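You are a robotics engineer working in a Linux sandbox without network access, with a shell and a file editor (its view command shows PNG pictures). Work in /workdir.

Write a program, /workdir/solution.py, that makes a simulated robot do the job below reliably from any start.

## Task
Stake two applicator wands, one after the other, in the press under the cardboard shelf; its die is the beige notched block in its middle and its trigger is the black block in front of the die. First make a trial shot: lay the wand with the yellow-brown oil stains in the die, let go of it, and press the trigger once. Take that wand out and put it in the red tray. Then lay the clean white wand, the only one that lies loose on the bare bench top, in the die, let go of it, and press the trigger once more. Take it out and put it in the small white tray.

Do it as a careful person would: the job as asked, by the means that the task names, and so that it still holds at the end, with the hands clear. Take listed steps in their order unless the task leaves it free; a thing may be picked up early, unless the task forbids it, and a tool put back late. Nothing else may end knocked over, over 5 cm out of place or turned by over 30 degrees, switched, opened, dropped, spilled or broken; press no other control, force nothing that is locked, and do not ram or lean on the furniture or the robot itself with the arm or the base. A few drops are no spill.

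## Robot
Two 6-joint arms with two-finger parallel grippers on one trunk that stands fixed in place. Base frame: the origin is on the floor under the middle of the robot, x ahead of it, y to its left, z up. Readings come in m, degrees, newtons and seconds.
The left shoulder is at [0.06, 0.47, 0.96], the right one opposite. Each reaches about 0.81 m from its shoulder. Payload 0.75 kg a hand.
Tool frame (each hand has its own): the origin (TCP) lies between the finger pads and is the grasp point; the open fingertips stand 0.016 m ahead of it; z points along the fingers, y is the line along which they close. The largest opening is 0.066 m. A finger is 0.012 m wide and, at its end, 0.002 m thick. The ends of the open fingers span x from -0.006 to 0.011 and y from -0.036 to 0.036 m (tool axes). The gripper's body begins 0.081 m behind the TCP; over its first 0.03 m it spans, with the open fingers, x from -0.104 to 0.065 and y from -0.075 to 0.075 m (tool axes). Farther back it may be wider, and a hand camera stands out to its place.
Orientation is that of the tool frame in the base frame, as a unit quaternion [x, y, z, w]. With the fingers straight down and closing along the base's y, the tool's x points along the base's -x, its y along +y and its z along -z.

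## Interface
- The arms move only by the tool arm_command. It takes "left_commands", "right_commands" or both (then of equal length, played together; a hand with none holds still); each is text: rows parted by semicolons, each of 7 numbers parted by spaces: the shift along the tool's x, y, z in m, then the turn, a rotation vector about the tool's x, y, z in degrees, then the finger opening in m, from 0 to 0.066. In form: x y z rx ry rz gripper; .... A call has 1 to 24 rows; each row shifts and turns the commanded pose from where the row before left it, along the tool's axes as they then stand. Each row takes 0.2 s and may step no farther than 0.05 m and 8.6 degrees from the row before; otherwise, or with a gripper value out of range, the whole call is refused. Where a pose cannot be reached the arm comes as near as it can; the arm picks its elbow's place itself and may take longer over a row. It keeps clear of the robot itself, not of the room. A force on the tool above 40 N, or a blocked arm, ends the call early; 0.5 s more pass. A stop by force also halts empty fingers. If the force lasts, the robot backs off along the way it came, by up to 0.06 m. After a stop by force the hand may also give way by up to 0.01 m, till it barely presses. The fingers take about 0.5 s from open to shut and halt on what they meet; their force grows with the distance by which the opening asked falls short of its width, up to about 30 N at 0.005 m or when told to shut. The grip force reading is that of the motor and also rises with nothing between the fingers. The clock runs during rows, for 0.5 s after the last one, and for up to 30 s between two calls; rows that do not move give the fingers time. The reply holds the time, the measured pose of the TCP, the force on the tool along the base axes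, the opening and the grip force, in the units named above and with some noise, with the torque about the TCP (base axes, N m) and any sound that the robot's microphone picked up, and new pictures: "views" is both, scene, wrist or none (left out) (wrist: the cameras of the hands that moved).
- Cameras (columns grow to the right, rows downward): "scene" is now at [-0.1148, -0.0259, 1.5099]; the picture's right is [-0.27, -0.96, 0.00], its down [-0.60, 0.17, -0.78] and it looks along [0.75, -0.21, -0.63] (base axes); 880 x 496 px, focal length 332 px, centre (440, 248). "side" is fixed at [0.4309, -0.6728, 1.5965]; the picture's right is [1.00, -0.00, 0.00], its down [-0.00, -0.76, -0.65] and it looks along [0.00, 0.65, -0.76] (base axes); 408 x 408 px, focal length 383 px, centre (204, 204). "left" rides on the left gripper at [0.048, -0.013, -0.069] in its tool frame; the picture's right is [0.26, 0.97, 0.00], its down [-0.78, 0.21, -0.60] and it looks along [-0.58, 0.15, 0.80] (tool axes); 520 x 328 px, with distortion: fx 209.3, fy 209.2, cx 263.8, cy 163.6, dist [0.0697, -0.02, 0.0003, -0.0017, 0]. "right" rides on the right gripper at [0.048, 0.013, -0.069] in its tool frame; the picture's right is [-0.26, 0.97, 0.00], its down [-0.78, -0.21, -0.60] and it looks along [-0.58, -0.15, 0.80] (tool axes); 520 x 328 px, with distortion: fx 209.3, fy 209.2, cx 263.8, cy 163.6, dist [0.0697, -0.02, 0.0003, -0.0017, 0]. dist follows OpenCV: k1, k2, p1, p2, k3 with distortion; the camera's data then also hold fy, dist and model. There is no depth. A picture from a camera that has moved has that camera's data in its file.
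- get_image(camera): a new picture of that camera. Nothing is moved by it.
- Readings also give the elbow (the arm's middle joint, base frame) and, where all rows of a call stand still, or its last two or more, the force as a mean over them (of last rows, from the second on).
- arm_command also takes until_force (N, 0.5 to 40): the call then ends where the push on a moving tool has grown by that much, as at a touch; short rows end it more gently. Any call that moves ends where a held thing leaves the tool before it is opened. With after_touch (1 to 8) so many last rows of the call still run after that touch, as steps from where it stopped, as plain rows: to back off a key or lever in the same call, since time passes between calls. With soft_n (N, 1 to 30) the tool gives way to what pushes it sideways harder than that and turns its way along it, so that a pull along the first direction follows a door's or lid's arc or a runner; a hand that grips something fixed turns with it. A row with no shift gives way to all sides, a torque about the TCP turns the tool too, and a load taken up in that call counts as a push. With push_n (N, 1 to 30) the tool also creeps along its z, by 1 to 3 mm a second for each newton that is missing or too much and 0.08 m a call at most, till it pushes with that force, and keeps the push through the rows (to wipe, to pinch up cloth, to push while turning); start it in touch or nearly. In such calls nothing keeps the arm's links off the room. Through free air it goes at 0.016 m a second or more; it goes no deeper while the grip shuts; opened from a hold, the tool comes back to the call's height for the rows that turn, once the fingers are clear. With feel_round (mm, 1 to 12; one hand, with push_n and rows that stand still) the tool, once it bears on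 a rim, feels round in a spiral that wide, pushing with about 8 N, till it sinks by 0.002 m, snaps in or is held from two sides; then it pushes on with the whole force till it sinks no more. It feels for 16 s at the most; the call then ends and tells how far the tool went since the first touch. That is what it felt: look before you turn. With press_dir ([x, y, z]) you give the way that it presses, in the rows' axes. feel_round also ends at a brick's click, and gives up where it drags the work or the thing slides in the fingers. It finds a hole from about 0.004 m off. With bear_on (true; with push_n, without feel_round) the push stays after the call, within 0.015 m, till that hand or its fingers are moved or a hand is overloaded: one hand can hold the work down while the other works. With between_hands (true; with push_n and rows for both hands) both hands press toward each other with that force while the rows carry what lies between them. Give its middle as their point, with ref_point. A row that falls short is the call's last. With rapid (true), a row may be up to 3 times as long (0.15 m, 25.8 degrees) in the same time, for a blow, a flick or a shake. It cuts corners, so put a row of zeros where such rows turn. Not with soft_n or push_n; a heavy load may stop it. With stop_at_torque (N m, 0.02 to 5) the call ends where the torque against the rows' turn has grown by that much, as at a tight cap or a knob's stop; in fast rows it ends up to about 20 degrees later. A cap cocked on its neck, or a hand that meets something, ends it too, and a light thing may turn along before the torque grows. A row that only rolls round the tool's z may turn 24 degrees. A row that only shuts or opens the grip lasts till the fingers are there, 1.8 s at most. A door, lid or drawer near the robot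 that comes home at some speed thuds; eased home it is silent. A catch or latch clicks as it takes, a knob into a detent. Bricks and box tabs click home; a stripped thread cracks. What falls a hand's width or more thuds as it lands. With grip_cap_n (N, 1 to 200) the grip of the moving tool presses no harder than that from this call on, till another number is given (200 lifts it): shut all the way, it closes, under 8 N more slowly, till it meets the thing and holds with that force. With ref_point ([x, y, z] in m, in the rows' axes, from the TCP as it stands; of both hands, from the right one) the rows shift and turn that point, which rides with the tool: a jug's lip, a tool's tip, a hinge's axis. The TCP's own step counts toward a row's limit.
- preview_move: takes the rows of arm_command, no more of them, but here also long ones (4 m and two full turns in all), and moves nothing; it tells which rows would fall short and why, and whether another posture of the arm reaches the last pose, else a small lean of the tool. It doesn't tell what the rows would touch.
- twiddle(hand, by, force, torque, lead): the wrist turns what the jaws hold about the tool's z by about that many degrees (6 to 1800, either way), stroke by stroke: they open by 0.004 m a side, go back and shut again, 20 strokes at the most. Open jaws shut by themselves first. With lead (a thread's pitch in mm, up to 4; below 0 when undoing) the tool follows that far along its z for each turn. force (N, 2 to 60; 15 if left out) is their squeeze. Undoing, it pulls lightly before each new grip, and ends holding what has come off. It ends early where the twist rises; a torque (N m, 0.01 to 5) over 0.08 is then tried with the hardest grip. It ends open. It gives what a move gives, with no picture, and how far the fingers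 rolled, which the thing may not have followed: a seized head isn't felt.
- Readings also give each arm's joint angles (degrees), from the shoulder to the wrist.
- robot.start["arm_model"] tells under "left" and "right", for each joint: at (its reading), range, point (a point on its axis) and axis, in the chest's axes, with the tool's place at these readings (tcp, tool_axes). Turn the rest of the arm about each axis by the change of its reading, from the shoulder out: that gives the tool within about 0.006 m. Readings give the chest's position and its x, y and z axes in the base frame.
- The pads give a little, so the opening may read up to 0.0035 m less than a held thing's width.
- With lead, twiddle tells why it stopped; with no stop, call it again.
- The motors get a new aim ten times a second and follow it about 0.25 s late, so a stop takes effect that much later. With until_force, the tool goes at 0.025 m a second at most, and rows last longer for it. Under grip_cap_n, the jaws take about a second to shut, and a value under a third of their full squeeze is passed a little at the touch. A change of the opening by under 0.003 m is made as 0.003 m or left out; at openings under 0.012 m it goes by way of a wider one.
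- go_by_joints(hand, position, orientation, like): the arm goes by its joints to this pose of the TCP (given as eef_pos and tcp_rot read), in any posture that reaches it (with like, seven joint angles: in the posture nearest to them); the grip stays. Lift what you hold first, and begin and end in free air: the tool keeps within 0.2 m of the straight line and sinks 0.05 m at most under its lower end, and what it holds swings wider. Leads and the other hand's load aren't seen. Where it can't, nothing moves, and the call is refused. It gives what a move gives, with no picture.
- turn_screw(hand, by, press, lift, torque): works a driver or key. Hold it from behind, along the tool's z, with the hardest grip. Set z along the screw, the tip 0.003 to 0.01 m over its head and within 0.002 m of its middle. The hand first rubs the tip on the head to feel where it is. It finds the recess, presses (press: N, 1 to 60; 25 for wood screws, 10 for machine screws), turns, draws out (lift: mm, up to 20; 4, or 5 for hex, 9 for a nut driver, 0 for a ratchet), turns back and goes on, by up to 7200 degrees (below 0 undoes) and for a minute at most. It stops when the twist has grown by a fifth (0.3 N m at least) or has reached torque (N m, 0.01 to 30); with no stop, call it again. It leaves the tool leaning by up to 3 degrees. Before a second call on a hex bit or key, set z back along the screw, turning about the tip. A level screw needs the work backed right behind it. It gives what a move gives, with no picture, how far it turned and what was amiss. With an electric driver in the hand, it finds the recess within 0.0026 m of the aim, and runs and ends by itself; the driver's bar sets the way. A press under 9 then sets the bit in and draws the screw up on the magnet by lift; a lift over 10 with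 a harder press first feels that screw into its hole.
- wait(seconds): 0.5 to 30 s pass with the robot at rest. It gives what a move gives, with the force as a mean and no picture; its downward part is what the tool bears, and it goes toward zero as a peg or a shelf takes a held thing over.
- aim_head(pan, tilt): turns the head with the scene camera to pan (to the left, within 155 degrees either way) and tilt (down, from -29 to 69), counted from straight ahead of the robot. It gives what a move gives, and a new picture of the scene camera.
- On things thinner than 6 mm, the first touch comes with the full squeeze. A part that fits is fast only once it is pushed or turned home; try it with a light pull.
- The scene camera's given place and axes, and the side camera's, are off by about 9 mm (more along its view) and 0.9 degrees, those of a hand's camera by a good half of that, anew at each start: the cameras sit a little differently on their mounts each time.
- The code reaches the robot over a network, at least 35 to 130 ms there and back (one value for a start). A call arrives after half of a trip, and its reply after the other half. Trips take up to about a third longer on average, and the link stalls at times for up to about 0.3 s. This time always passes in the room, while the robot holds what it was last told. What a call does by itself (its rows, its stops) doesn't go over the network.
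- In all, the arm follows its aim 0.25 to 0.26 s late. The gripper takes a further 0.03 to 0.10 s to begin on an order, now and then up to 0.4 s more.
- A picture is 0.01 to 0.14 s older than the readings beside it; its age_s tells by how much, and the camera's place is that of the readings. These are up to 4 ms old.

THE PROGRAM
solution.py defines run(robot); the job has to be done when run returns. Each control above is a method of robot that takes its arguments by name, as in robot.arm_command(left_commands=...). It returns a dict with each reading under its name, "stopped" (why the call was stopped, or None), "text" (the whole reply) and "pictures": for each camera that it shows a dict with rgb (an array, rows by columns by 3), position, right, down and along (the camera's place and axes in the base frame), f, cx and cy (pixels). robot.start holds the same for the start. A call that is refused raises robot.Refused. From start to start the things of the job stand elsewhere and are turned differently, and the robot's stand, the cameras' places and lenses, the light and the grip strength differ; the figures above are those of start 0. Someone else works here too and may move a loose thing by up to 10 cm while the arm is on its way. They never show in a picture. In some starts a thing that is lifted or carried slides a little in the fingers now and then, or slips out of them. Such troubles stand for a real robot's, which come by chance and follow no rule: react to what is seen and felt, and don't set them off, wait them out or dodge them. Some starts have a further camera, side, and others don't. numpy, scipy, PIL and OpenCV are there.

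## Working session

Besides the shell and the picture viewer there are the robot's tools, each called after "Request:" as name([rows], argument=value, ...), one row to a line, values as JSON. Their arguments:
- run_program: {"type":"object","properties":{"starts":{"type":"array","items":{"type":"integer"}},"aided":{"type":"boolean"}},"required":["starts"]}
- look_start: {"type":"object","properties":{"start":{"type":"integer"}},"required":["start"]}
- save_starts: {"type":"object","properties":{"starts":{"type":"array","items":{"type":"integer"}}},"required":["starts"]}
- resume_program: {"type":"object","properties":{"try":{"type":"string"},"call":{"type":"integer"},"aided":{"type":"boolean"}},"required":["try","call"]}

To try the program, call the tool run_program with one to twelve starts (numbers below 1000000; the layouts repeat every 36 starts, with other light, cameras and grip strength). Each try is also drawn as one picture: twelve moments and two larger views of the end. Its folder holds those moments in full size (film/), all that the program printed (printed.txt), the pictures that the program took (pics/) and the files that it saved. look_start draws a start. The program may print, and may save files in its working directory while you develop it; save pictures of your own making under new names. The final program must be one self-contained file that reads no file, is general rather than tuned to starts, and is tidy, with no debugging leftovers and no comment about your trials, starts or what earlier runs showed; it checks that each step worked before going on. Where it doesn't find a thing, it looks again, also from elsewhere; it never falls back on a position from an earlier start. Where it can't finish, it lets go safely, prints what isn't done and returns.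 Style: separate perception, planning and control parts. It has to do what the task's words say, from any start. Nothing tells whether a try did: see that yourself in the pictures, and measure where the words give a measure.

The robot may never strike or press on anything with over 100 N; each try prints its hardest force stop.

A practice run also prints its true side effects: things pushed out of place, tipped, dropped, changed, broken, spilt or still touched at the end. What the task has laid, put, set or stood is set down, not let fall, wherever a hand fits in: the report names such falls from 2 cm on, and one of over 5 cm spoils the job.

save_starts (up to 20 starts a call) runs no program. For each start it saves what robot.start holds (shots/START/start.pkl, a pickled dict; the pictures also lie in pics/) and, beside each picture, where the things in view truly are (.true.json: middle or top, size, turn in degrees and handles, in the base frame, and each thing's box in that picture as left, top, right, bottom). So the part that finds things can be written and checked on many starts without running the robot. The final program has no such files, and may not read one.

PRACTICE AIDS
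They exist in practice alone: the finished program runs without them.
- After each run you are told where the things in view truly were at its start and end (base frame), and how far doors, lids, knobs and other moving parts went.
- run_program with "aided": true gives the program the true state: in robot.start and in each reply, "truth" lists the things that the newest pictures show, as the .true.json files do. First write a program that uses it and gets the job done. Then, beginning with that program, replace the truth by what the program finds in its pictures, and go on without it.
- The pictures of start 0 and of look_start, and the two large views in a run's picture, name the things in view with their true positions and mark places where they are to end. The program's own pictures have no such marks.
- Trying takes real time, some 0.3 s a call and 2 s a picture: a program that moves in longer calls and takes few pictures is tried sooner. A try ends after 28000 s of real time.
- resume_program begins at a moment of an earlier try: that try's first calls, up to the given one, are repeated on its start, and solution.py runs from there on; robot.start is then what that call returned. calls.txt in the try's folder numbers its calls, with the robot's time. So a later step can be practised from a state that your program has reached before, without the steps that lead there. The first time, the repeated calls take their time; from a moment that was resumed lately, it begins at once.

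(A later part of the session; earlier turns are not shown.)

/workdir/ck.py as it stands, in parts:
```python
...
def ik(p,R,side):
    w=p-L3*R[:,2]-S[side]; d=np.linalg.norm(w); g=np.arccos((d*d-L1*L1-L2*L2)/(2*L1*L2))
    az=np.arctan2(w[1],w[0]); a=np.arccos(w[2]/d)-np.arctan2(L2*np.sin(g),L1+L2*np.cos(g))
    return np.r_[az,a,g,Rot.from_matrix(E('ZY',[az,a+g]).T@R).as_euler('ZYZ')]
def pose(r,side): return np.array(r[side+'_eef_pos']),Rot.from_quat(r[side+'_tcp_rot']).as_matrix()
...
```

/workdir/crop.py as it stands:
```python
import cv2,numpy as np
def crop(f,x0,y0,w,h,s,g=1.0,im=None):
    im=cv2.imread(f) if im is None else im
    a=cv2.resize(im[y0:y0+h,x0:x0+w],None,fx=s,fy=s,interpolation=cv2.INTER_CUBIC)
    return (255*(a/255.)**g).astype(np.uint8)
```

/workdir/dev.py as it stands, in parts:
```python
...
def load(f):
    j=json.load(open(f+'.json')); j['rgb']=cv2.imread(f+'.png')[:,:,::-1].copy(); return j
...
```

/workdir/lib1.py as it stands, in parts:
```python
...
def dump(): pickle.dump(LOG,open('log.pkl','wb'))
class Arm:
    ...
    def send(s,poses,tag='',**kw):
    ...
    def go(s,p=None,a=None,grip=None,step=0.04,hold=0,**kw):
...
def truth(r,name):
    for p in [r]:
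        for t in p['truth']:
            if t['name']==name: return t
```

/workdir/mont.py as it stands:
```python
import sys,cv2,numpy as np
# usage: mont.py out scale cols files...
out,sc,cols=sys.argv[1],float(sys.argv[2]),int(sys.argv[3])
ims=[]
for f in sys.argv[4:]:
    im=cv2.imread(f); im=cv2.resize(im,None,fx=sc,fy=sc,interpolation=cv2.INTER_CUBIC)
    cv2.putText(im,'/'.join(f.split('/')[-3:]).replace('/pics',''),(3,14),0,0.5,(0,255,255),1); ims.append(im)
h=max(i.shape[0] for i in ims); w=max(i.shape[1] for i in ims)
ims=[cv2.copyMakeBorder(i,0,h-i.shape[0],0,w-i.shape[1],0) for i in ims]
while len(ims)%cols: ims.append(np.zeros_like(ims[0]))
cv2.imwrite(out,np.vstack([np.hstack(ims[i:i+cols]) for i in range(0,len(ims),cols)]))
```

View /workdir/start0/pics/000_scene.png

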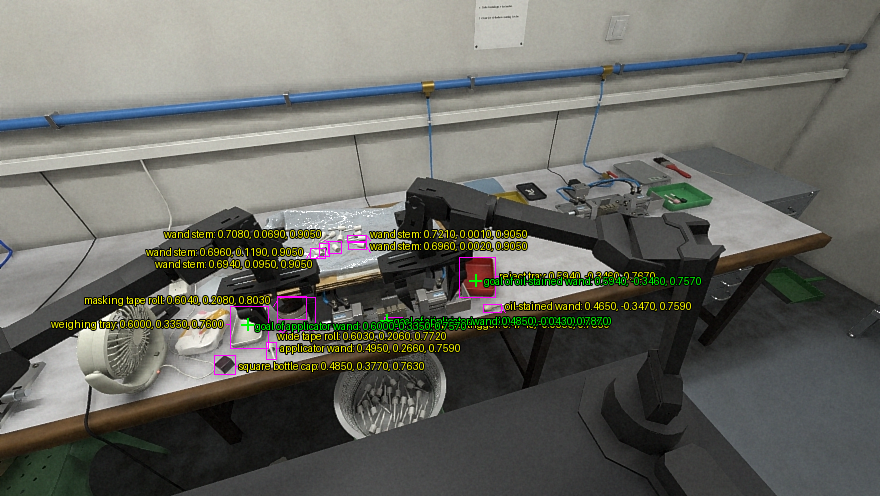

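```bash
cd /workdir; ls runs/007_start0/pics/*.png; cat runs/007_start0/calls.txt | head -5; python3 - <<'E'
import pickle,json
L=pickle.load(open('runs/007_start0/log.pkl','rb'))
for e in L:
    if e['r'].get('pictures'): print(e['side'],e['tag'],list(e['r']['pictures']),e.get('cp'))
st=pickle.load(open('shots/0/start.pkl','rb'))
print(st.keys())
print(json.dumps(json.load(open('shots/0/pics/000_scene.true.json')))[:5000])
E
```

```text
runs/007_start0/pics/000_left.png
runs/007_start0/pics/000_right.png
runs/007_start0/pics/000_scene.png
runs/007_start0/pics/000_side.png
runs/007_start0/pics/003_scene.png
runs/007_start0/pics/007_right.png
runs/007_start0/pics/008_right.png
runs/007_start0/pics/009_right.png
runs/007_start0/pics/011_right.png
runs/007_start0/pics/052_right.png
runs/007_start0/pics/053_right.png
runs/007_start0/pics/055_right.png
runs/007_start0/pics/056_right.png
runs/007_start0/pics/057_right.png
runs/007_start0/pics/059_right.png
runs/007_start0/pics/066_left.png
runs/007_start0/pics/067_left.png
runs/007_start0/pics/068_left.png
runs/007_start0/pics/070_left.png
runs/007_start0/pics/111_left.png
runs/007_start0/pics/112_left.png
runs/007_start0/pics/114_left.png
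runs/007_start0/pics/115_left.png
runs/007_start0/pics/116_left.png
runs/007_start0/pics/118_left.png
1 2.0 s arm_command
2 4.2 s arm_command
3 5.5 s aim_head
4 10.8 s arm_command
5 11.8 s arm_command
 head ['scene'] None
right press ['right'] [ 0.45  -0.085  0.95 ]
right press ['right'] [ 0.46 -0.05  0.87]
right press ['right'] [ 0.47  -0.045  0.86 ]
right press ['right'] [ 0.44 -0.09  0.93]
right bench ['right'] [ 0.44  -0.305  0.95 ]
right bench ['right'] [ 0.46 -0.39  0.97]
right wand ['right'] [ 0.465 -0.37   0.88 ]
right wand ['right'] [ 0.465 -0.345  0.81 ]
right wand ['right'] [ 0.44 -0.36  0.81]
right wand ['right'] [ 0.44 -0.37  0.81]
left press ['left'] [ 0.45  -0.025  0.95 ]
left press ['left'] [ 0.46 -0.05  0.87]
left press ['left'] [ 0.47  -0.045  0.86 ]
left press ['left'] [ 0.44 -0.01  0.93]
left bench ['left'] [0.44  0.195 0.95 ]
left bench ['left'] [0.47 0.31 0.97]
left wand ['left'] [0.48 0.27 0.83]
left wand ['left'] [0.48 0.28 0.92]
left wand ['left'] [0.48  0.275 0.86 ]
left wand ['left'] [0.5   0.272 0.8  ]
dict_keys(['stopped', 'text', 'time', 'left_eef_pos', 'left_tcp_rot', 'left_contact_force', 'left_wrist_torque', 'left_opening', 'left_grip_force', 'left_joint angles', 'left_elbow', 'right_eef_pos', 'right_tcp_rot', 'right_contact_force', 'right_wrist_torque', 'right_opening', 'right_grip_force', 'right_joint angles', 'right_elbow', 'chest position', 'chest axes', 'head pan, tilt', 'pictures', 'arm_model'])
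{"time_s": 0.0, "things": [{"name": "oil-stained wand", "centre": [0.465, -0.347, 0.759], "size": [0.018, 0.018, 0.054], "yaw": 0.0, "tilt": 90, "foot_top_z": [0.747, 0.77], "box": [483, 304, 501, 312]}, {"name": "middle press die", "top": [0.485, -0.043, 0.787], "size": [0.021, 0.058], "yaw": -90.0}, {"name": "middle press trigger", "centre": [0.474, -0.055, 0.785], "moves": "slides", "axis": [0.0, 0.0, -1.0], "now": -0.0, "shut_open": [0.0, 0.003], "box": [384, 317, 402, 328]}, {"name": "reject tray", "centre": [0.594, -0.346, 0.767], "size": [0.15, 0.11, 0.035], "yaw": 159.0, "tilt": 0, "foot_top_z": [0.75, 0.785], "box": [459, 257, 495, 297]}, {"name": "applicator wand", "centre": [0.495, 0.266, 0.759], "size": [0.018, 0.018, 0.054], "yaw": -71.0, "tilt": 90, "foot_top_z": [0.747, 0.77], "box": [266, 342, 276, 359]}, {"name": "weighing tray", "centre": [0.6, 0.335, 0.76], "size": [0.125, 0.08, 0.02], "yaw": 0.0, "tilt": 0, "foot_top_z": [0.75, 0.77], "box": [230, 306, 268, 348]}, {"name": "flocked tip", "centre": [0.461, 0.255, 0.759], "size": [0.006, 0.005, 0.028], "yaw": -71.0, "tilt": 90, "foot_top_z": [0.755, 0.762]}, {"name": "staking pin", "centre": [0.511, -0.122, 0.796], "moves": "slides", "axis": [0.0, 1.0, 0.0], "now": -0.0, "shut_open": [0.0, 0.006]}, {"name": "masking tape roll", "centre": [0.604, 0.208, 0.803], "size": [0.087, 0.085, 0.018], "yaw": -20.0, "tilt": 0, "foot_top_z": [0.794, 0.812], "box": [277, 296, 306, 319]}, {"name": "wand stem", "centre": [0.696, 0.119, 0.905], "size": [0.018, 0.018, 0.054], "yaw": 128.0, "tilt": 90, "foot_top_z": [0.893, 0.916], "box": [310, 248, 325, 258]}, {"name": "wide tape roll", "centre": [0.603, 0.206, 0.772], "size": [0.092, 0.09, 0.044], "yaw": -70.0, "tilt": 0, "foot_top_z": [0.75, 0.794], "box": [277, 297, 315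, 330]}, {"name": "wand stem", "centre": [0.708, 0.069, 0.905], "size": [0.018, 0.018, 0.054], "yaw": 118.0, "tilt": 90, "foot_top_z": [0.893, 0.916], "box": [328, 241, 341, 253]}, {"name": "square bottle cap", "centre": [0.485, 0.377, 0.763], "size": [0.031, 0.027, 0.026], "yaw": -42.0, "tilt": 0, "foot_top_z": [0.75, 0.776], "box": [214, 355, 235, 374]}, {"name": "wand stem", "centre": [0.694, 0.095, 0.905], "size": [0.018, 0.018, 0.054], "yaw": -72.0, "tilt": 90, "foot_top_z": [0.893, 0.916], "box": [319, 243, 329, 256]}, {"name": "wand stem", "centre": [0.696, 0.002, 0.905], "size": [0.018, 0.018, 0.054], "yaw": 146.0, "tilt": 90, "foot_top_z": [0.893, 0.916], "box": [348, 241, 366, 249]}, {"name": "wand stem", "centre": [0.721, 0.001, 0.905], "size": [0.018, 0.018, 0.054], "yaw": 178.0, "tilt": 90, "foot_top_z": [0.893, 0.916], "box": [347, 235, 366, 242]}]}
```

```bash
cd /workdir; P=runs/007_start0/pics; python3 mont.py tmp/m1.png 1 3 $P/007_right.png $P/008_right.png $P/009_right.png $P/052_right.png $P/053_right.png $P/055_right.png $P/056_right.png $P/057_right.png $P/059_right.png; python3 mont.py tmp/m2.png 1 3 $P/066_left.png $P/067_left.png $P/068_left.png $P/111_left.png $P/112_left.png $P/114_left.png $P/115_left.png $P/116_left.png $P/118_left.png
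```

```text
(no output)
```

View /workdir/tmp/m1.png

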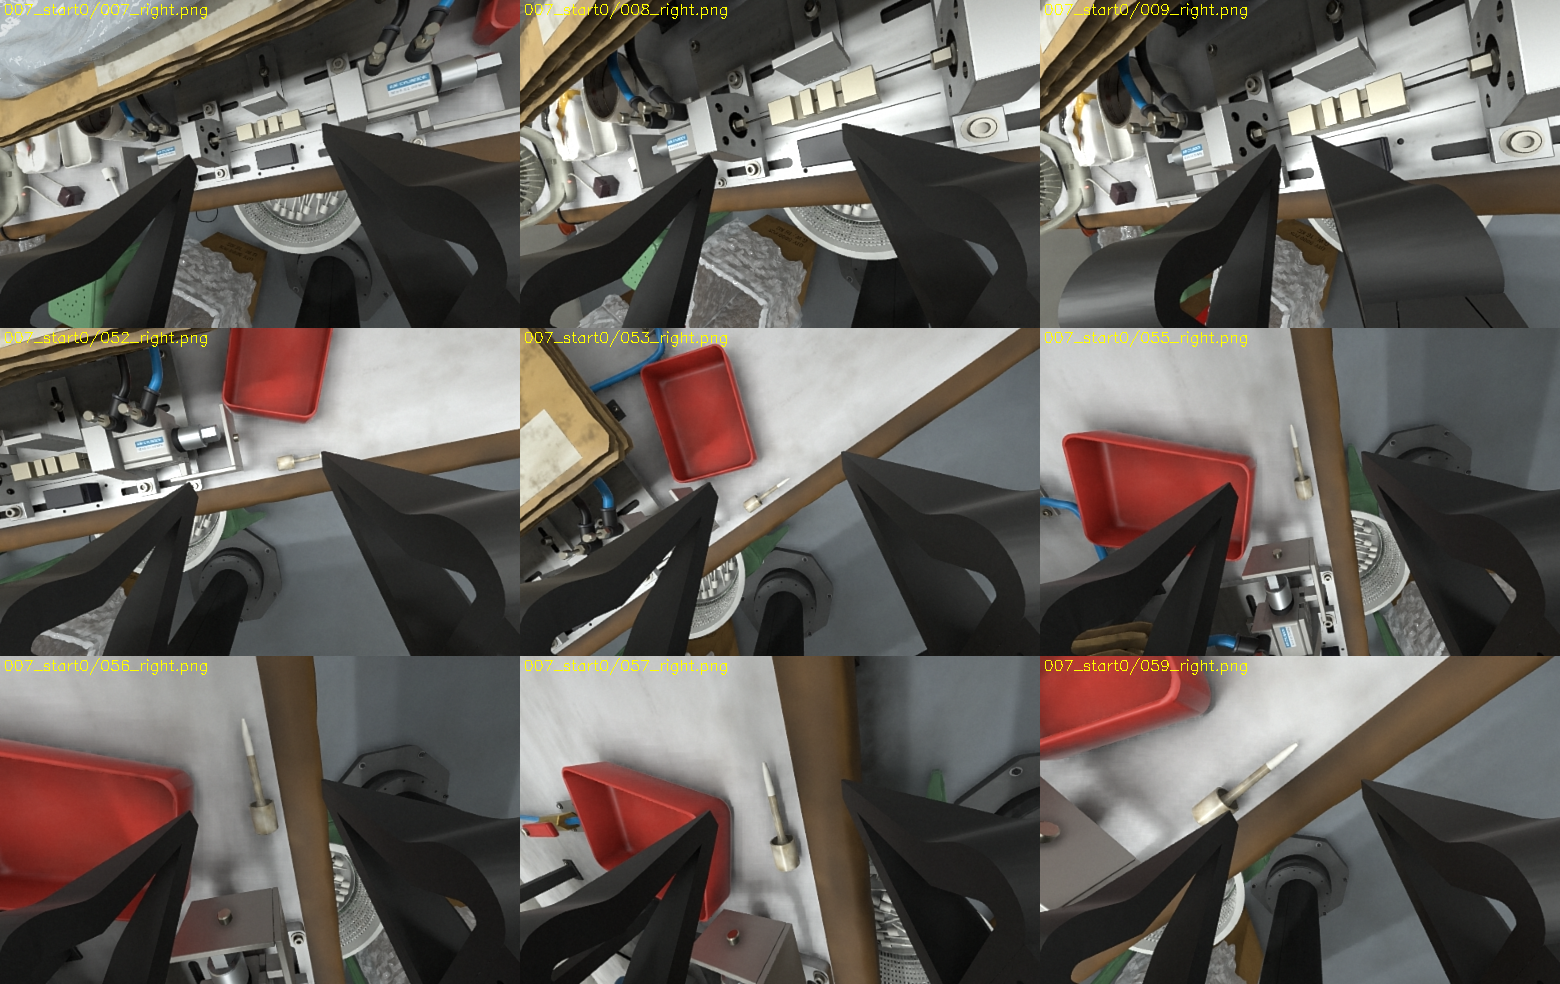

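View /workdir/tmp/m2.png

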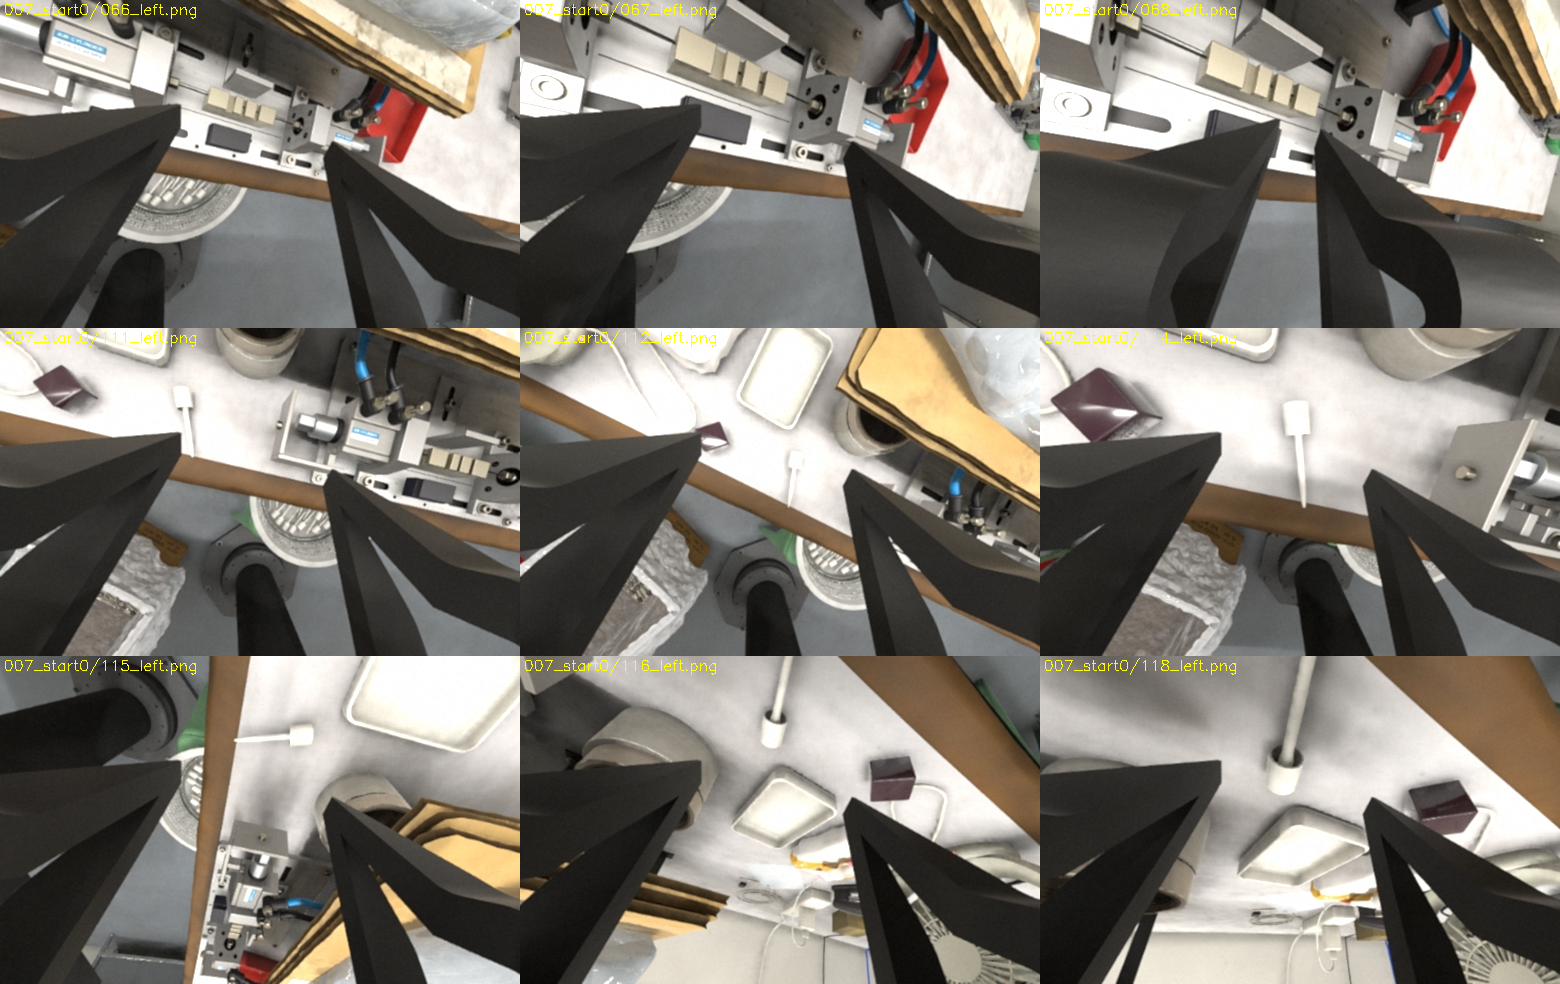

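```bash
cd /workdir; python3 - <<'E'
from ck import *
L=pickle.load(open('runs/007_start4/log.pkl','rb'))
F=[e for e in L if e['tag']=='fr' and e['side']=='right']
q0=ik(F[0]['cp'],F[0]['cR'],'right')
for e in F:
    qm=ik(*pose(e['r'],'right'),'right'); qc=ik(e['cp'],e['cR'],'right')
    print(np.degrees(qc-q0).round(2),np.degrees(qm-q0).round(2),((pose(e['r'],'right')[0]-e['cp'])*1000).round(1))
print(F[0]['r']['text'])
E
```

```text
[0. 0. 0. 0. 0. 0.] [-0.08  1.55 -0.92  0.25  0.39 -0.43] [  1.4   0.9 -11.1]
[0.1  0.25 0.25 0.3  0.2  0.3 ] [-0.03  1.5  -0.23  0.72  0.43 -0.27] [  0.6  -0.3 -10.8]
[0.2 0.5 0.5 0.6 0.4 0.6] [0.09 1.49 0.1  0.69 0.48 0.4 ] [ 1.1 -0.1 -8. ]
[0.3  0.75 0.75 0.9  0.6  0.9 ] [0.16 1.49 0.25 1.13 0.58 0.59] [ 1.5  0.7 -4.8]
[0.4 1.  1.  1.2 0.8 1.2] [0.49 1.45 0.63 1.12 1.18 1.19] [-0.2  0.4 -2.6]
[0.5  1.25 1.25 1.5  1.   1.5 ] [0.45 1.43 1.46 1.34 0.69 1.42] [ 0.4 -0.5 -2.7]
[0.4 1.  1.  1.2 0.8 1.2] [0.49 1.41 1.44 1.45 1.08 1.18] [-2.7 -2.2 -7.7]
[0.3  0.75 0.75 0.9  0.6  0.9 ] [0.5  1.41 0.9  1.16 1.12 0.88] [-3.2 -1.3 -8.8]
[0.2 0.5 0.5 0.6 0.4 0.6] [0.23 1.42 0.79 1.05 0.49 0.46] [ -2.4  -1.5 -12.2]
[0.1  0.25 0.25 0.3  0.2  0.3 ] [0.27 1.5  0.49 0.38 0.36 0.13] [ -2.7  -1.2 -14.9]
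[0. 0. 0. 0. 0. 0.] [0.13 1.38 0.56 0.31 0.11 0.21] [ -3.6  -2.2 -18.8]
[-0.1  -0.25 -0.25 -0.3  -0.2  -0.3 ] [-0.05  1.38  0.26  0.33  0.11 -0.52] [ -3.7  -3.  -21.8]
[-0.2 -0.5 -0.5 -0.6 -0.4 -0.6] [-0.07  1.31 -0.26 -0.18  0.12 -0.75] [ -3.4  -2.3 -22. ]
[-0.3  -0.75 -0.75 -0.9  -0.6  -0.9 ] [-0.2   1.   -0.43 -0.48 -0.21 -1.08] [ -3.1  -2.2 -21.8]
[-0.4 -1.  -1.  -1.2 -0.8 -1.2] [-0.28  0.62 -0.7  -0.91 -0.79 -1.38] [ -2.6  -0.6 -19.7]
[-0.5  -1.25 -1.25 -1.5  -1.   -1.5 ] [-0.29  0.61 -1.18 -1.24 -0.68 -1.23] [ -2.9  -0.2 -21.2]
[-0.6 -1.5 -1.5 -1.8 -1.2 -1.8] [-0.48  0.48 -1.53 -1.28 -0.52 -2.14] [ -2.6  -1.2 -22.7]
[-0.7  -1.75 -1.75 -2.1  -1.4  -2.1 ] [-0.56  0.06 -1.69 -1.7  -0.89 -2.26] [ -2.5  -0.9 -21.2]
[-0.8 -2.  -2.  -2.4 -1.6 -2.4] [-0.68 -0.19 -1.86 -1.89 -0.95 -2.84] [ -2.7  -1.4 -22.1]
[-0.9  -2.25 -2.25 -2.7  -1.8  -2.7 ] [-0.75 -0.6  -1.92 -2.72 -1.44 -2.54] [ -2.   -1.1 -20.6]
[-0.8 -2.  -2.  -2.4 -1.6 -2.4] [-0.74 -0.65 -1.94 -2.03 -1.5  -2.65] [ -1.5   0.2 -15.6]
[-0.7  -1.75 -1.75 -2.1  -1.4  -2.1 ] [-0.75 -0.68 -1.98 -1.86 -0.96 -2.56] [  0.1  -0.9 -10.9]
[-0.6 -1.5 -1.5 -1.8 -1.2 -1.8] [-0.71 -0.65 -1.56 -2.03 -1.3  -1.87] [ 1.5 -0.5 -8.3]
[-0.5  -1.25 -1.25 -1.5  -1.   -1.5 ] [-0.67 -0.73 -1.43 -1.46 -0.89 -1.64] [ 1.6 -1.  -4.6]
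[-0.4 -1.  -1.  -1.2 -0.8 -1.2] [-0.58 -0.69 -1.   -1.36 -0.97 -1.24] [ 1.9 -0.9 -2.9]
[-0.3  -0.75 -0.75 -0.9  -0.6  -0.9 ] [-0.46 -0.72 -0.7  -1.03 -0.84 -1.02] [ 1.6 -0.6 -0.2]
[-0.2 -0.5 -0.5 -0.6 -0.4 -0.6] [-0.35 -0.73 -0.64 -0.76 -0.61 -0.63] [2.  0.1 3.8]
[-0.1  -0.25 -0.25 -0.3  -0.2  -0.3 ] [-0.26 -0.7  -0.49 -0.29 -0.44 -0.69] [2.1 0.7 6.7]
[0. 0. 0. 0. 0. 0.] [-0.08 -0.73  0.06 -0.41 -0.43  0.39] [1.8 0.7 8.3]
[0.1  0.25 0.25 0.3  0.2  0.3 ] [-0.01 -0.46  0.01  0.37  0.24  0.14] [1.5 0.4 9. ]
[0.2 0.5 0.5 0.6 0.4 0.6] [0.07 0.14 0.12 0.81 0.8  0.21] [ 1.3 -0.3  5.5]
[0.3  0.75 0.75 0.9  0.6  0.9 ] [0.2  0.19 0.32 0.81 0.72 0.52] [2.2 0.9 8.7]
[0.4 1.  1.  1.2 0.8 1.2] [0.27 0.2  0.72 1.08 0.66 1.15] [ 2.4  1.2 10.5]
[0.5  1.25 1.25 1.5  1.   1.5 ] [0.39 0.59 0.74 1.54 1.04 1.36] [ 2.3  1.7 10.1]
time: 19.4
left_eef_pos: [0.3014, 0.4014, 1.0788]
left_tcp_rot: [-0.001, 1.0, -0.005, -0.003]
left_contact_force: [3.9, -1.9, -0.3]
left_wrist_torque: [0.0, -0.18, 0.05]
left_opening: 0.066
left_grip_force: 0.0
left_joint angles: [15.3, -20.2, 0.0, 107.0, 0.7, 93.5, 15.4]
left_elbow: [0.0141, 0.483, 1.262]
right_eef_pos: [0.4392, 0.0101, 0.914]
right_tcp_rot: [0.95, -0.04, 0.289, -0.113]
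right_contact_force: [12.8, 19.2, -1.7]
right_wrist_torque: [0.3, -0.03, 0.18]
right_opening: 0.0
right_grip_force: 26.3
right_joint angles: [58.8, 37.4, 0.0, 69.5, -30.7, 48.1, -100.6]
right_elbow: [0.1792, -0.274, 1.162]
right joints allow a turn about the tool's z of: [270.0, -70.0]
chest position: [-0.0001, 0.0, 0.9602]
chest axes: [[1.0, 0.0, 0.0], [0.0, 1.0, 0.0], [0.0, 0.0, 1.0]]
head pan, tilt: [0.0, 45.0]
```

```bash
cd /workdir; cat > body.py <<'E'

def run(robot):
    r=Arm(robot,'right'); l=Arm(robot,'left')
    die=np.array(truth(robot.start,'middle press die')['top'])
    o=die-[0.485,-0.043,0.787]
    l.go([0.30,0.40,1.08]); r.go([0.30,-0.40,1.08])
    a=r
    a.go([0.38,-0.22,1.0],(0,25,0))
    a.go(o+[0.46,-0.05,0.90],(0,30,0))
    def show(t,x=None):
        if x is not None: a.last=x
        p,R=a.pose(); print(t,'%.1f'%a.last['time'],((p-a.cp)*1000).round(1),np.degrees(ik(p,R,'right')-q0).round(2),np.degrees(ik(a.cp,a.cR,'right')-q0).round(2))
    q0=ik(a.cp,a.cR,'right'); show('arr')
    for i in range(3): show('wait',robot.wait(seconds=1))
    for i in range(6): a.send([(a.cp,a.cR)]); show('zero')
    for i in range(4): a.send([(a.cp,a.cR)]*4); show('zero4')
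    for i in range(6): a.send([(a.cp+[0,.0005,0],a.cR)]); show('y.5')
    for i in range(6): a.send([(a.cp+[0,-.0005,0],a.cR)]+[(a.cp+[0,-.0005,0],a.cR)]*3); show('y-.5h')
    for i in range(12): a.send([(a.cp+[0,0,-.001],a.cR)]); show('z-1')
    for i in range(6): a.send([(a.cp+[0,0,-.001],a.cR)],until_force=30); show('z-1u')
    for i in range(3): show('wait',robot.wait(seconds=1))
    a.go(o+[0.46,-0.05,0.95],(0,30,0))
    a.go(o+[0.47,-0.44,0.90],(-20,25,0),grip=0)
    a.go(o+[0.47,-0.44,0.80],(-20,25,0)); q0=ik(a.cp,a.cR,'right'); show('above')
    for i in range(14):
        a.send([(a.cp+[0,0,-.005],a.cR)]*3); show('dn'); print('   ',a.pose()[0],a.last['right_contact_force'])
        if a.last['stopped']: break
    a.go(o+[0.47,-0.44,0.82]); show('up')
    c0=a.cp.copy()
    a.send([(c0+[0,0,-.01*k],a.cR) for k in range(1,10)],until_force=6); print(a.last['text'][:300]); show('touch'); print(a.pose()[0],a.last['right_contact_force'])
    for i in range(3):
        a.send([(a.cp,a.cR)]*3); show('zero'); print(a.pose()[0],a.last['right_contact_force'])
    a.send([(a.cp+[0,0,.03],a.cR)]*3); show('up30'); print(a.pose()[0],a.last['right_contact_force'])
    a.send([(a.cp+[0,0,.03],a.cR)]*3); show('up30'); print(a.pose()[0],a.last['right_contact_force'])
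    a.send([(a.cp+[0,0,-.03],a.cR)]*3); show('dn30'); print(a.pose()[0],a.last['right_contact_force'])
    a.go([0.33,-0.36,1.05])
    dump()
E
cat lib1.py body.py > solution.py
```

```text
(no output)
```

Request:
run_program(starts=[0], aided=true)

```text
start 0: the program ran to its end; ended at 87 s after 73 calls; force stops 1, the hardest at 42 N; side effects: none; picture: runs/008_start0/film.png
truly, at the start (base frame, m): oil-stained wand middle [0.465, -0.347, 0.759], turned 0.0 degrees; middle press die top [0.485, -0.043, 0.787], turned -90.0 degrees; middle press trigger middle [0.474, -0.055, 0.785], slid to -0.0 (shut 0.0, open 0.003); reject tray middle [0.594, -0.346, 0.767], turned 159.0 degrees; applicator wand middle [0.495, 0.266, 0.759], turned -71.0 degrees; weighing tray middle [0.6, 0.335, 0.76], turned 0.0 degrees; flocked tip middle [0.461, 0.255, 0.759], turned -71.0 degrees; staking pin middle [0.511, -0.122, 0.796], slid to -0.0 (shut 0.0, open 0.006); masking tape roll middle [0.604, 0.208, 0.803], turned -20.0 degrees; wand stem middle [0.696, 0.119, 0.905], turned 128.0 degrees; wide tape roll middle [0.603, 0.206, 0.772], turned -70.0 degrees; wand stem middle [0.708, 0.069, 0.905], turned 118.0 degrees; square bottle cap middle [0.485, 0.377, 0.763], turned -42.0 degrees; wand stem middle [0.694, 0.095, 0.905], turned -72.0 degrees; wand stem middle [0.696, 0.002, 0.905], turned 146.0 degrees; wand stem middle [0.721, 0.001, 0.905], turned 178.0 degrees
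truly, at the end (base frame, m): oil-stained wand middle [0.465, -0.347, 0.759], turned 0.0 degrees; middle press die top [0.485, -0.043, 0.787], turned -90.0 degrees; middle press trigger middle [0.474, -0.055, 0.785], slid to -0.0 (shut 0.0, open 0.003); reject tray middle [0.594, -0.346, 0.767], turned 159.0 degrees; applicator wand middle [0.495, 0.266, 0.759], turned -71.0 degrees; weighing tray middle [0.6, 0.335, 0.76], turned 0.0 degrees; flocked tip middle [0.465, -0.382, 0.759], turned 0.0 degrees; fan head middle [0.542, 0.572, 0.878], turned to -0.0 degrees (shut 0.0, open 45.0); fan rotor middle [0.542, 0.578, 0.88], turned to 0.0 degrees (shut 0.0, open 360.0); square bottle cap middle [0.485, 0.377, 0.763], turned -42.0 degrees; flocked tip middle [0.461, 0.255, 0.759], turned -71.0 degrees; desk fan middle [0.542, 0.572, 0.82], turned -90.0 degrees
truly, parts that move: middle press trigger slides from 0 (shut) to 3 (open) mm: -0 at the start, -0 to -0 on the way, -0 at the end; staking pin slides from 0 (shut) to 6 (open) mm: -0 at the start, -0 to -0 on the way, -0 at the end; fan head turns from 0 (shut) to 45 (open) degrees: -0 at the start, -0 to -0 on the way, -0 at the end; fan rotor turns from 0 (shut) to 360 (open) degrees: 0 at the start, 0 to 0 on the way, 0 at the end; middle press air lever turns from 90 (shut) to 0 (open) degrees: 0 at the start, 0 to 0 on the way, 0 at the end
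, -0.3, 3.7]
dn 72.2 [1.6 3.4 2.7] [  0.2    5.56  -0.08 -13.17  -4.33  14.5 ] [  0.     5.92   0.08 -14.84  -4.03  15.49]
    [ 0.4716 -0.4366  0.7677] [1.4, -0.1, 4.9]
dn 73.4 [2.1 3.5 6.5] [  0.28   5.81   0.02 -15.68  -4.56  17.22] [  0.     6.8    0.03 -17.48  -4.48  18.22]
    [ 0.4721 -0.4365  0.7665] [-6.1, 1.3, 15.2]
dn 74.6 [ 2.6  3.6 11. ] [  0.42   5.95   0.09 -17.95  -4.57  19.71] [  0.     7.69  -0.05 -20.25  -4.89  21.08]
    [ 0.4726 -0.4364  0.766 ] [-15.0, 0.8, 24.4]
STOP right  stopped in row 3 (right hand): the force on the tool passed its limit at 42 N (the readings are from after the stop); the commanded pose is now the measured one [ 0.47 -0.44  0.75]
dn 75.7 [0. 0. 0.] [  0.53   5.92   0.26 -20.88  -4.51  23.04] [  0.53   5.92   0.26 -20.88  -4.51  23.04]
    [ 0.4734 -0.4369  0.7667] [-2.3, -0.1, 1.2]
up 76.6 [ -5.3   2.  -11.9] [ 0.38 -1.68  0.    5.32  2.38 -5.92] [ 0.   -3.18 -0.42  5.97  2.84 -6.37]
STOP right  stopped in row 2 (right hand): the force on the tool changed by as much as was asked; the commanded pose now lies on the row's line, as far along as the tool got [ 0.47 -0.44  0.73]
time: 78.0
left_eef_pos: [0.2997, 0.4018, 1.0792]
left_tcp_rot: [-0.002, 1.0, -0.006, -0.002]
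left_contact_force: [2.5, -1.5, 3.6]
left_wrist_torque: [0.12, 0.3, 0.06]
left_opening: 0.0659
left_grip_force: 0.0
left_joint angles: [15.3, -20.7, 0.0, 107.4, 0.8, 93.3, 15.5]
left_elbow: [0.0117, 0.483, 
touch 78.0 [0. 0. 0.] [ 0.35 -1.43 -0.07  3.57  1.22 -3.75] [ 0.35 -1.43 -0.07  3.57  1.22 -3.75]
[ 0.4687 -0.437   0.8082] [-2.0, -0.1, -3.5]
zero 79.2 [-0.3 -0.1 -0.1] [ 0.31 -1.45 -0.06  3.88  1.25 -4.2 ] [ 0.35 -1.43 -0.07  3.57  1.22 -3.75]
[ 0.4684 -0.4371  0.8081] [-1.5, -1.0, -2.8]
zero 80.4 [-0.2 -0.1  0.1] [ 0.31 -1.47 -0.09  3.96  1.29 -4.28] [ 0.35 -1.43 -0.07  3.57  1.22 -3.75]
[ 0.4685 -0.4371  0.8083] [-2.5, -0.1, -2.9]
zero 81.6 [ 0.  -0.2  0.2] [ 0.3  -1.45 -0.14  4.01  1.34 -4.24] [ 0.35 -1.43 -0.07  3.57  1.22 -3.75]
[ 0.4687 -0.4372  0.8084] [-1.7, 0.0, -2.9]
up30 82.8 [-4.8 -1.2 -8.7] [  0.34  -5.08  -0.51  10.68   5.73 -11.27] [  0.35  -6.03  -0.97  10.96   5.8  -11.74]
[ 0.4639 -0.4382  0.8295] [-0.8, -0.8, -8.6]
up30 84.0 [-3.4 -1.1 -7.5] [  0.3   -9.32  -2.23  16.08  10.99 -17.46] [  0.35 -10.18  -2.47  16.02  10.83 -17.42]
[ 0.4653 -0.4381  0.8607] [-1.8, -0.9, -9.5]
dn30 85.2 [ 3.5 -0.1  7.9] [  0.2   -6.93  -1.38  11.58   6.08 -12.58] [  0.35  -6.03  -0.97  10.96   5.8  -11.74]
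[ 0.4722 -0.4371  0.8461] [2.4, 1.9, 6.9]
```

```bash
cd /workdir; head -64 runs/008_start0/printed.txt | cut -c1-150
```

```text
arr 12.4 [-0.9 -2.2  1.6] [-0.26 -0.76  0.93  0.59 -0.53 -0.36] [0. 0. 0. 0. 0. 0.]
wait 13.9 [-0.1 -1.2  0.9] [-0.19 -0.38  0.44  0.38 -0.31 -0.03] [0. 0. 0. 0. 0. 0.]
wait 15.5 [ 0.1 -0.8  1.1] [-0.15 -0.35  0.38  0.27 -0.34 -0.07] [0. 0. 0. 0. 0. 0.]
wait 17.1 [-0.2 -0.4  1.2] [-0.1  -0.33  0.32  0.27 -0.28 -0.04] [0. 0. 0. 0. 0. 0.]
zero 17.9 [-0.2 -0.3  1.3] [-0.09 -0.32  0.28  0.28 -0.25 -0.05] [0. 0. 0. 0. 0. 0.]
zero 18.7 [-0.1 -0.2  1.3] [-0.1  -0.29  0.22  0.28 -0.23 -0.06] [0. 0. 0. 0. 0. 0.]
zero 19.4 [-0.1 -0.1  1.4] [-0.09 -0.28  0.18  0.29 -0.2  -0.07] [0. 0. 0. 0. 0. 0.]
zero 20.2 [-0.1 -0.   1.4] [-0.08 -0.26  0.15  0.29 -0.19 -0.07] [0. 0. 0. 0. 0. 0.]
zero 21.0 [ 0.  -0.   1.4] [-0.09 -0.25  0.13  0.3  -0.18 -0.09] [0. 0. 0. 0. 0. 0.]
zero 21.8 [0.  0.1 1.4] [-0.09 -0.23  0.1   0.3  -0.17 -0.09] [0. 0. 0. 0. 0. 0.]
zero4 23.2 [0.3 0.3 1.5] [-0.1  -0.17 -0.03  0.33 -0.11 -0.14] [0. 0. 0. 0. 0. 0.]
zero4 24.6 [0.3 0.4 1.4] [-0.09 -0.24  0.15  0.22 -0.35 -0.  ] [0. 0. 0. 0. 0. 0.]
zero4 25.9 [0.4 0.5 1.4] [-0.09 -0.21  0.1   0.23 -0.33 -0.02] [0. 0. 0. 0. 0. 0.]
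zero4 27.3 [0.4 0.5 1.3] [-0.09 -0.2   0.11  0.22 -0.35 -0.01] [0. 0. 0. 0. 0. 0.]
y.5 28.1 [0.4 0.1 1.2] [-0.09 -0.18  0.08  0.22 -0.35 -0.  ] [ 0.03  0.09 -0.15  0.01  0.07 -0.01]
y.5 28.9 [ 0.3 -0.3  1.2] [-0.07 -0.17  0.08  0.22 -0.34  0.01] [ 0.06  0.17 -0.31  0.03  0.15 -0.01]
y.5 29.7 [ 0.3 -0.9  1.5] [-0.08 -0.1  -0.16  0.32 -0.03 -0.03] [ 0.1   0.26 -0.46  0.04  0.23 -0.02]
y.5 30.5 [ 0.3 -1.3  1.6] [-0.07 -0.09 -0.2   0.33  0.   -0.04] [ 0.13  0.34 -0.62  0.05  0.3  -0.03]
y.5 31.2 [-0.7 -1.2  1.5] [ 0.05 -0.12 -0.12  0.3  -0.01 -0.01] [ 0.16  0.43 -0.77  0.07  0.38 -0.04]
y.5 32.0 [-0.7 -1.6  1.6] [ 0.06 -0.11 -0.16  0.31  0.02 -0.02] [ 0.19  0.52 -0.93  0.08  0.45 -0.04]
y-.5h 33.4 [-0.7 -0.9  1.5] [ 0.07 -0.07 -0.21  0.31  0.04 -0.02] [ 0.16  0.43 -0.77  0.07  0.38 -0.04]
y-.5h 34.8 [-0.8 -0.3  1.5] [ 0.09 -0.06 -0.22  0.31  0.05 -0.  ] [ 0.13  0.34 -0.62  0.05  0.3  -0.03]
y-.5h 36.2 [-0.8  0.2  1.3] [ 0.09 -0.05 -0.21  0.3   0.02  0.01] [ 0.1   0.26 -0.46  0.04  0.23 -0.02]
y-.5h 37.5 [-0.9  0.6  1.1] [ 0.12  0.   -0.26  0.24  0.14  0.04] [ 0.06  0.17 -0.31  0.03  0.15 -0.01]
y-.5h 39.0 [-1.   0.6 -0.2] [ 0.09 -0.03  0.06  0.17 -0.15  0.05] [ 0.03  0.09 -0.15  0.01  0.07 -0.01]
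y-.5h 40.4 [-1.   1.  -0.5] [ 0.07  0.07 -0.09  0.26  0.03 -0.06] [0. 0. 0. 0. 0. 0.]
z-1 41.1 [-1.1  1.   0.4] [ 0.08  0.06 -0.06  0.25  0.02 -0.03] [ 0.    0.07  0.08 -0.05 -0.13  0.08]
z-1 41.9 [-0.9  1.3  1.3] [ 0.07  0.    0.11  0.19 -0.3   0.2 ] [ 0.    0.13  0.16 -0.09 -0.26  0.17]
z-1 42.7 [-1.1  1.   1.1] [ 0.07  0.01  0.34  0.12 -0.51  0.34] [ 0.    0.2   0.24 -0.14 -0.39  0.25]
z-1 43.5 [-1.2  0.9  1.9] [ 0.1   0.06  0.29  0.06 -0.4   0.36] [ 0.    0.26  0.32 -0.18 -0.52  0.34]
z-1 44.3 [-0.9  1.2  2.8] [ 0.07  0.08  0.26  0.12 -0.51  0.33] [ 0.    0.33  0.4  -0.23 -0.64  0.42]
z-1 45.1 [-1.3  1.   2.4] [ 0.09  0.09  0.52  0.03 -0.74  0.51] [ 0.    0.4   0.48 -0.27 -0.77  0.51]
z-1 45.9 [-1.3  0.9  3.2] [ 0.08  0.09  0.57  0.02 -0.78  0.53] [ 0.    0.47  0.56 -0.32 -0.9   0.59]
z-1 46.7 [-1.3  0.8  3. ] [ 0.08  0.06  0.9  -0.15 -1.19  0.77] [ 0.    0.54  0.64 -0.37 -1.03  0.68]
z-1 47.5 [-1.3  0.7  3.8] [ 0.07  0.06  0.94 -0.16 -1.23  0.79] [ 0.    0.61  0.71 -0.41 -1.15  0.76]
z-1 48.2 [-1.3  0.6  4.7] [ 0.07  0.05  0.98 -0.17 -1.26  0.8 ] [ 0.    0.68  0.79 -0.46 -1.28  0.84]
z-1 49.0 [-0.9  0.9  5.6] [ 0.06  0.08  0.98 -0.26 -1.41  1.  ] [ 0.    0.75  0.86 -0.51 -1.4   0.93]
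z-1 49.8 [-1.2  0.9  4.9] [ 0.09  0.16  1.18 -0.36 -1.64  1.19] [ 0.    0.82  0.93 -0.55 -1.53  1.01]
z-1u 50.6 [-1.2  0.9  5.1] [ 0.07  0.15  1.36 -0.36 -1.9   1.26] [ 0.    0.89  1.01 -0.6  -1.66  1.1 ]
z-1u 51.4 [-1.5  0.6  3.8] [ 0.09  0.37  1.4  -0.41 -1.89  1.24] [ 0.    0.96  1.08 -0.65 -1.78  1.18]
z-1u 52.1 [-1.2  1.   4.5] [ 0.06  0.43  1.35 -0.36 -2.02  1.23] [ 0.    1.03  1.15 -0.7  -1.9   1.27]
z-1u 52.9 [-1.2  1.   5.3] [ 0.06  0.44  1.36 -0.37 -2.04  1.24] [ 0.    1.1   1.22 -0.74 -2.03  1.35]
z-1u 53.7 [-1.   1.1  4.8] [ 0.05  0.59  1.4  -0.43 -2.21  1.34] [ 0.    1.18  1.29 -0.79 -2.15  1.44]
z-1u 54.5 [-0.6  1.4  4.4] [ 0.04  0.8   1.29 -0.47 -2.28  1.51] [ 0.    1.25  1.36 -0.84 -2.28  1.52]
wait 56.1 [-0.6  1.3  4. ] [ 0.03  0.8   1.38 -0.49 -2.38  1.43] [ 0.    1.25  1.36 -0.84 -2.28  1.52]
wait 57.6 [-0.7  1.1  3.7] [ 0.05  0.84  1.37 -0.55 -2.3   1.47] [ 0.    1.25  1.36 -0.84 -2.28  1.52]
wait 59.2 [-0.7  1.   3.4] [ 0.04  0.84  1.42 -0.57 -2.35  1.49] [ 0.    1.25  1.36 -0.84 -2.28  1.52]
above 63.9 [2.2 2.6 2.4] [-0.15 -0.24 -0.42  3.05 -0.28 -2.2 ] [0. 0. 0. 0. 0. 0.]
dn 65.1 [2.2 3.  1.9] [-0.04  0.67 -0.36  1.   -0.94 -0.21] [ 0.    0.82  0.06 -1.75 -0.66  1.85]
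    [ 0.4722 -0.437   0.7969] [2.9, 0.3, 5.9]
dn 66.3 [2.1 3.3 1.8] [ 0.01  1.51 -0.3  -0.87 -1.6   1.8 ] [ 0.    1.65  0.11 -3.62 -1.29  3.81]
    [ 0.4721 -0.4367  0.7918] [1.7, 0.1, 4.4]
dn 67.5 [2.  3.5 2.3] [ 0.02  2.25 -0.31 -2.13 -2.11  3.04] [ 0.    2.49  0.14 -5.6  -1.9   5.89]
    [ 0.472  -0.4365  0.7873] [0.7, 0.4, 5.6]
dn 68.7 [1.7 3.6 1.9] [ 0.06  3.12 -0.15 -4.94 -2.87  5.98] [ 0.    3.33  0.15 -7.71 -2.48  8.09]
    [ 0.4717 -0.4364  0.7819] [1.7, 1.0, 5.7]
dn 69.9 [1.8 3.5 2.1] [ 0.04  3.94 -0.17 -7.02 -3.43  8.13] [ 0.    4.19  0.14 -9.96 -3.03 10.43]
    [ 0.4718 -0.4365  0.7771] [2.6, 0.4, 4.4]
dn 71.0 [1.8 3.4 1.7] [  0.12   4.88  -0.15 -10.31  -3.94  11.65] [  0.     5.05   0.12 -12.33  -3.55  12.89]
    [ 0.4718 -0.4366  0.7717] [1.0, -0.3, 3.7]
dn 72.2 [1.6 3.4 2.7] [  0.2    5.56  -0.08 -13.17  -4.33  14.5 ] [  0.     5.92   0.08 -14.84  -4.03  15.49]
    [ 0.4716 -0.4366  0.7677] [1.4, -0.1, 4.9]
dn 73.4 [2.1 3.5 6.5] [  0.28   5.81   0.02 -15.68  -4.56  17.22] [  0.     6.8    0.03 -17.48  -4.48  18.22]
    [ 0.4721 -0.4365  0.7665] [-6.1, 1.3, 15.2]
```

```bash
cd /workdir; python3 - <<'E'
import cv2,numpy as np,json,pickle
from crop import crop
P='runs/006_start0/pics/'
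import glob; print(sorted(glob.glob(P+'*right.png')))
ims=[crop(P+'%03d_right.png'%i,150,100,260,170,3,0.55) for i in (8,10,11,12)]
cv2.imwrite('tmp/m1.png',np.vstack([np.hstack(ims[:2]),np.hstack(ims[2:])]))
print(open(P+'008_right.json').read())
st=pickle.load(open('shots/0/start.pkl','rb')); print(st['arm_model']['right'])
E
```

```text
['runs/006_start0/pics/000_right.png', 'runs/006_start0/pics/008_right.png', 'runs/006_start0/pics/009_right.png', 'runs/006_start0/pics/011_right.png', 'runs/006_start0/pics/012_right.png', 'runs/006_start0/pics/013_right.png', 'runs/006_start0/pics/015_right.png', 'runs/006_start0/pics/016_right.png', 'runs/006_start0/pics/017_right.png', 'runs/006_start0/pics/019_right.png', 'runs/006_start0/pics/020_right.png'][ WARN:0@0.065] global loadsave.cpp:275 findDecoder imread_('runs/006_start0/pics/010_right.png'): can't open/read file: check file path/integrity
Traceback (most recent call last):
  File "<stdin>", line 5, in <module>
  File "/workdir/crop.py", line 4, in crop
    a=cv2.resize(im[y0:y0+h,x0:x0+w],None,fx=s,fy=s,interpolation=cv2.INTER_CUBIC)
                 ~~^^^^^^^^^^^^^^^^^
TypeError: 'NoneType' object is not subscriptable
```

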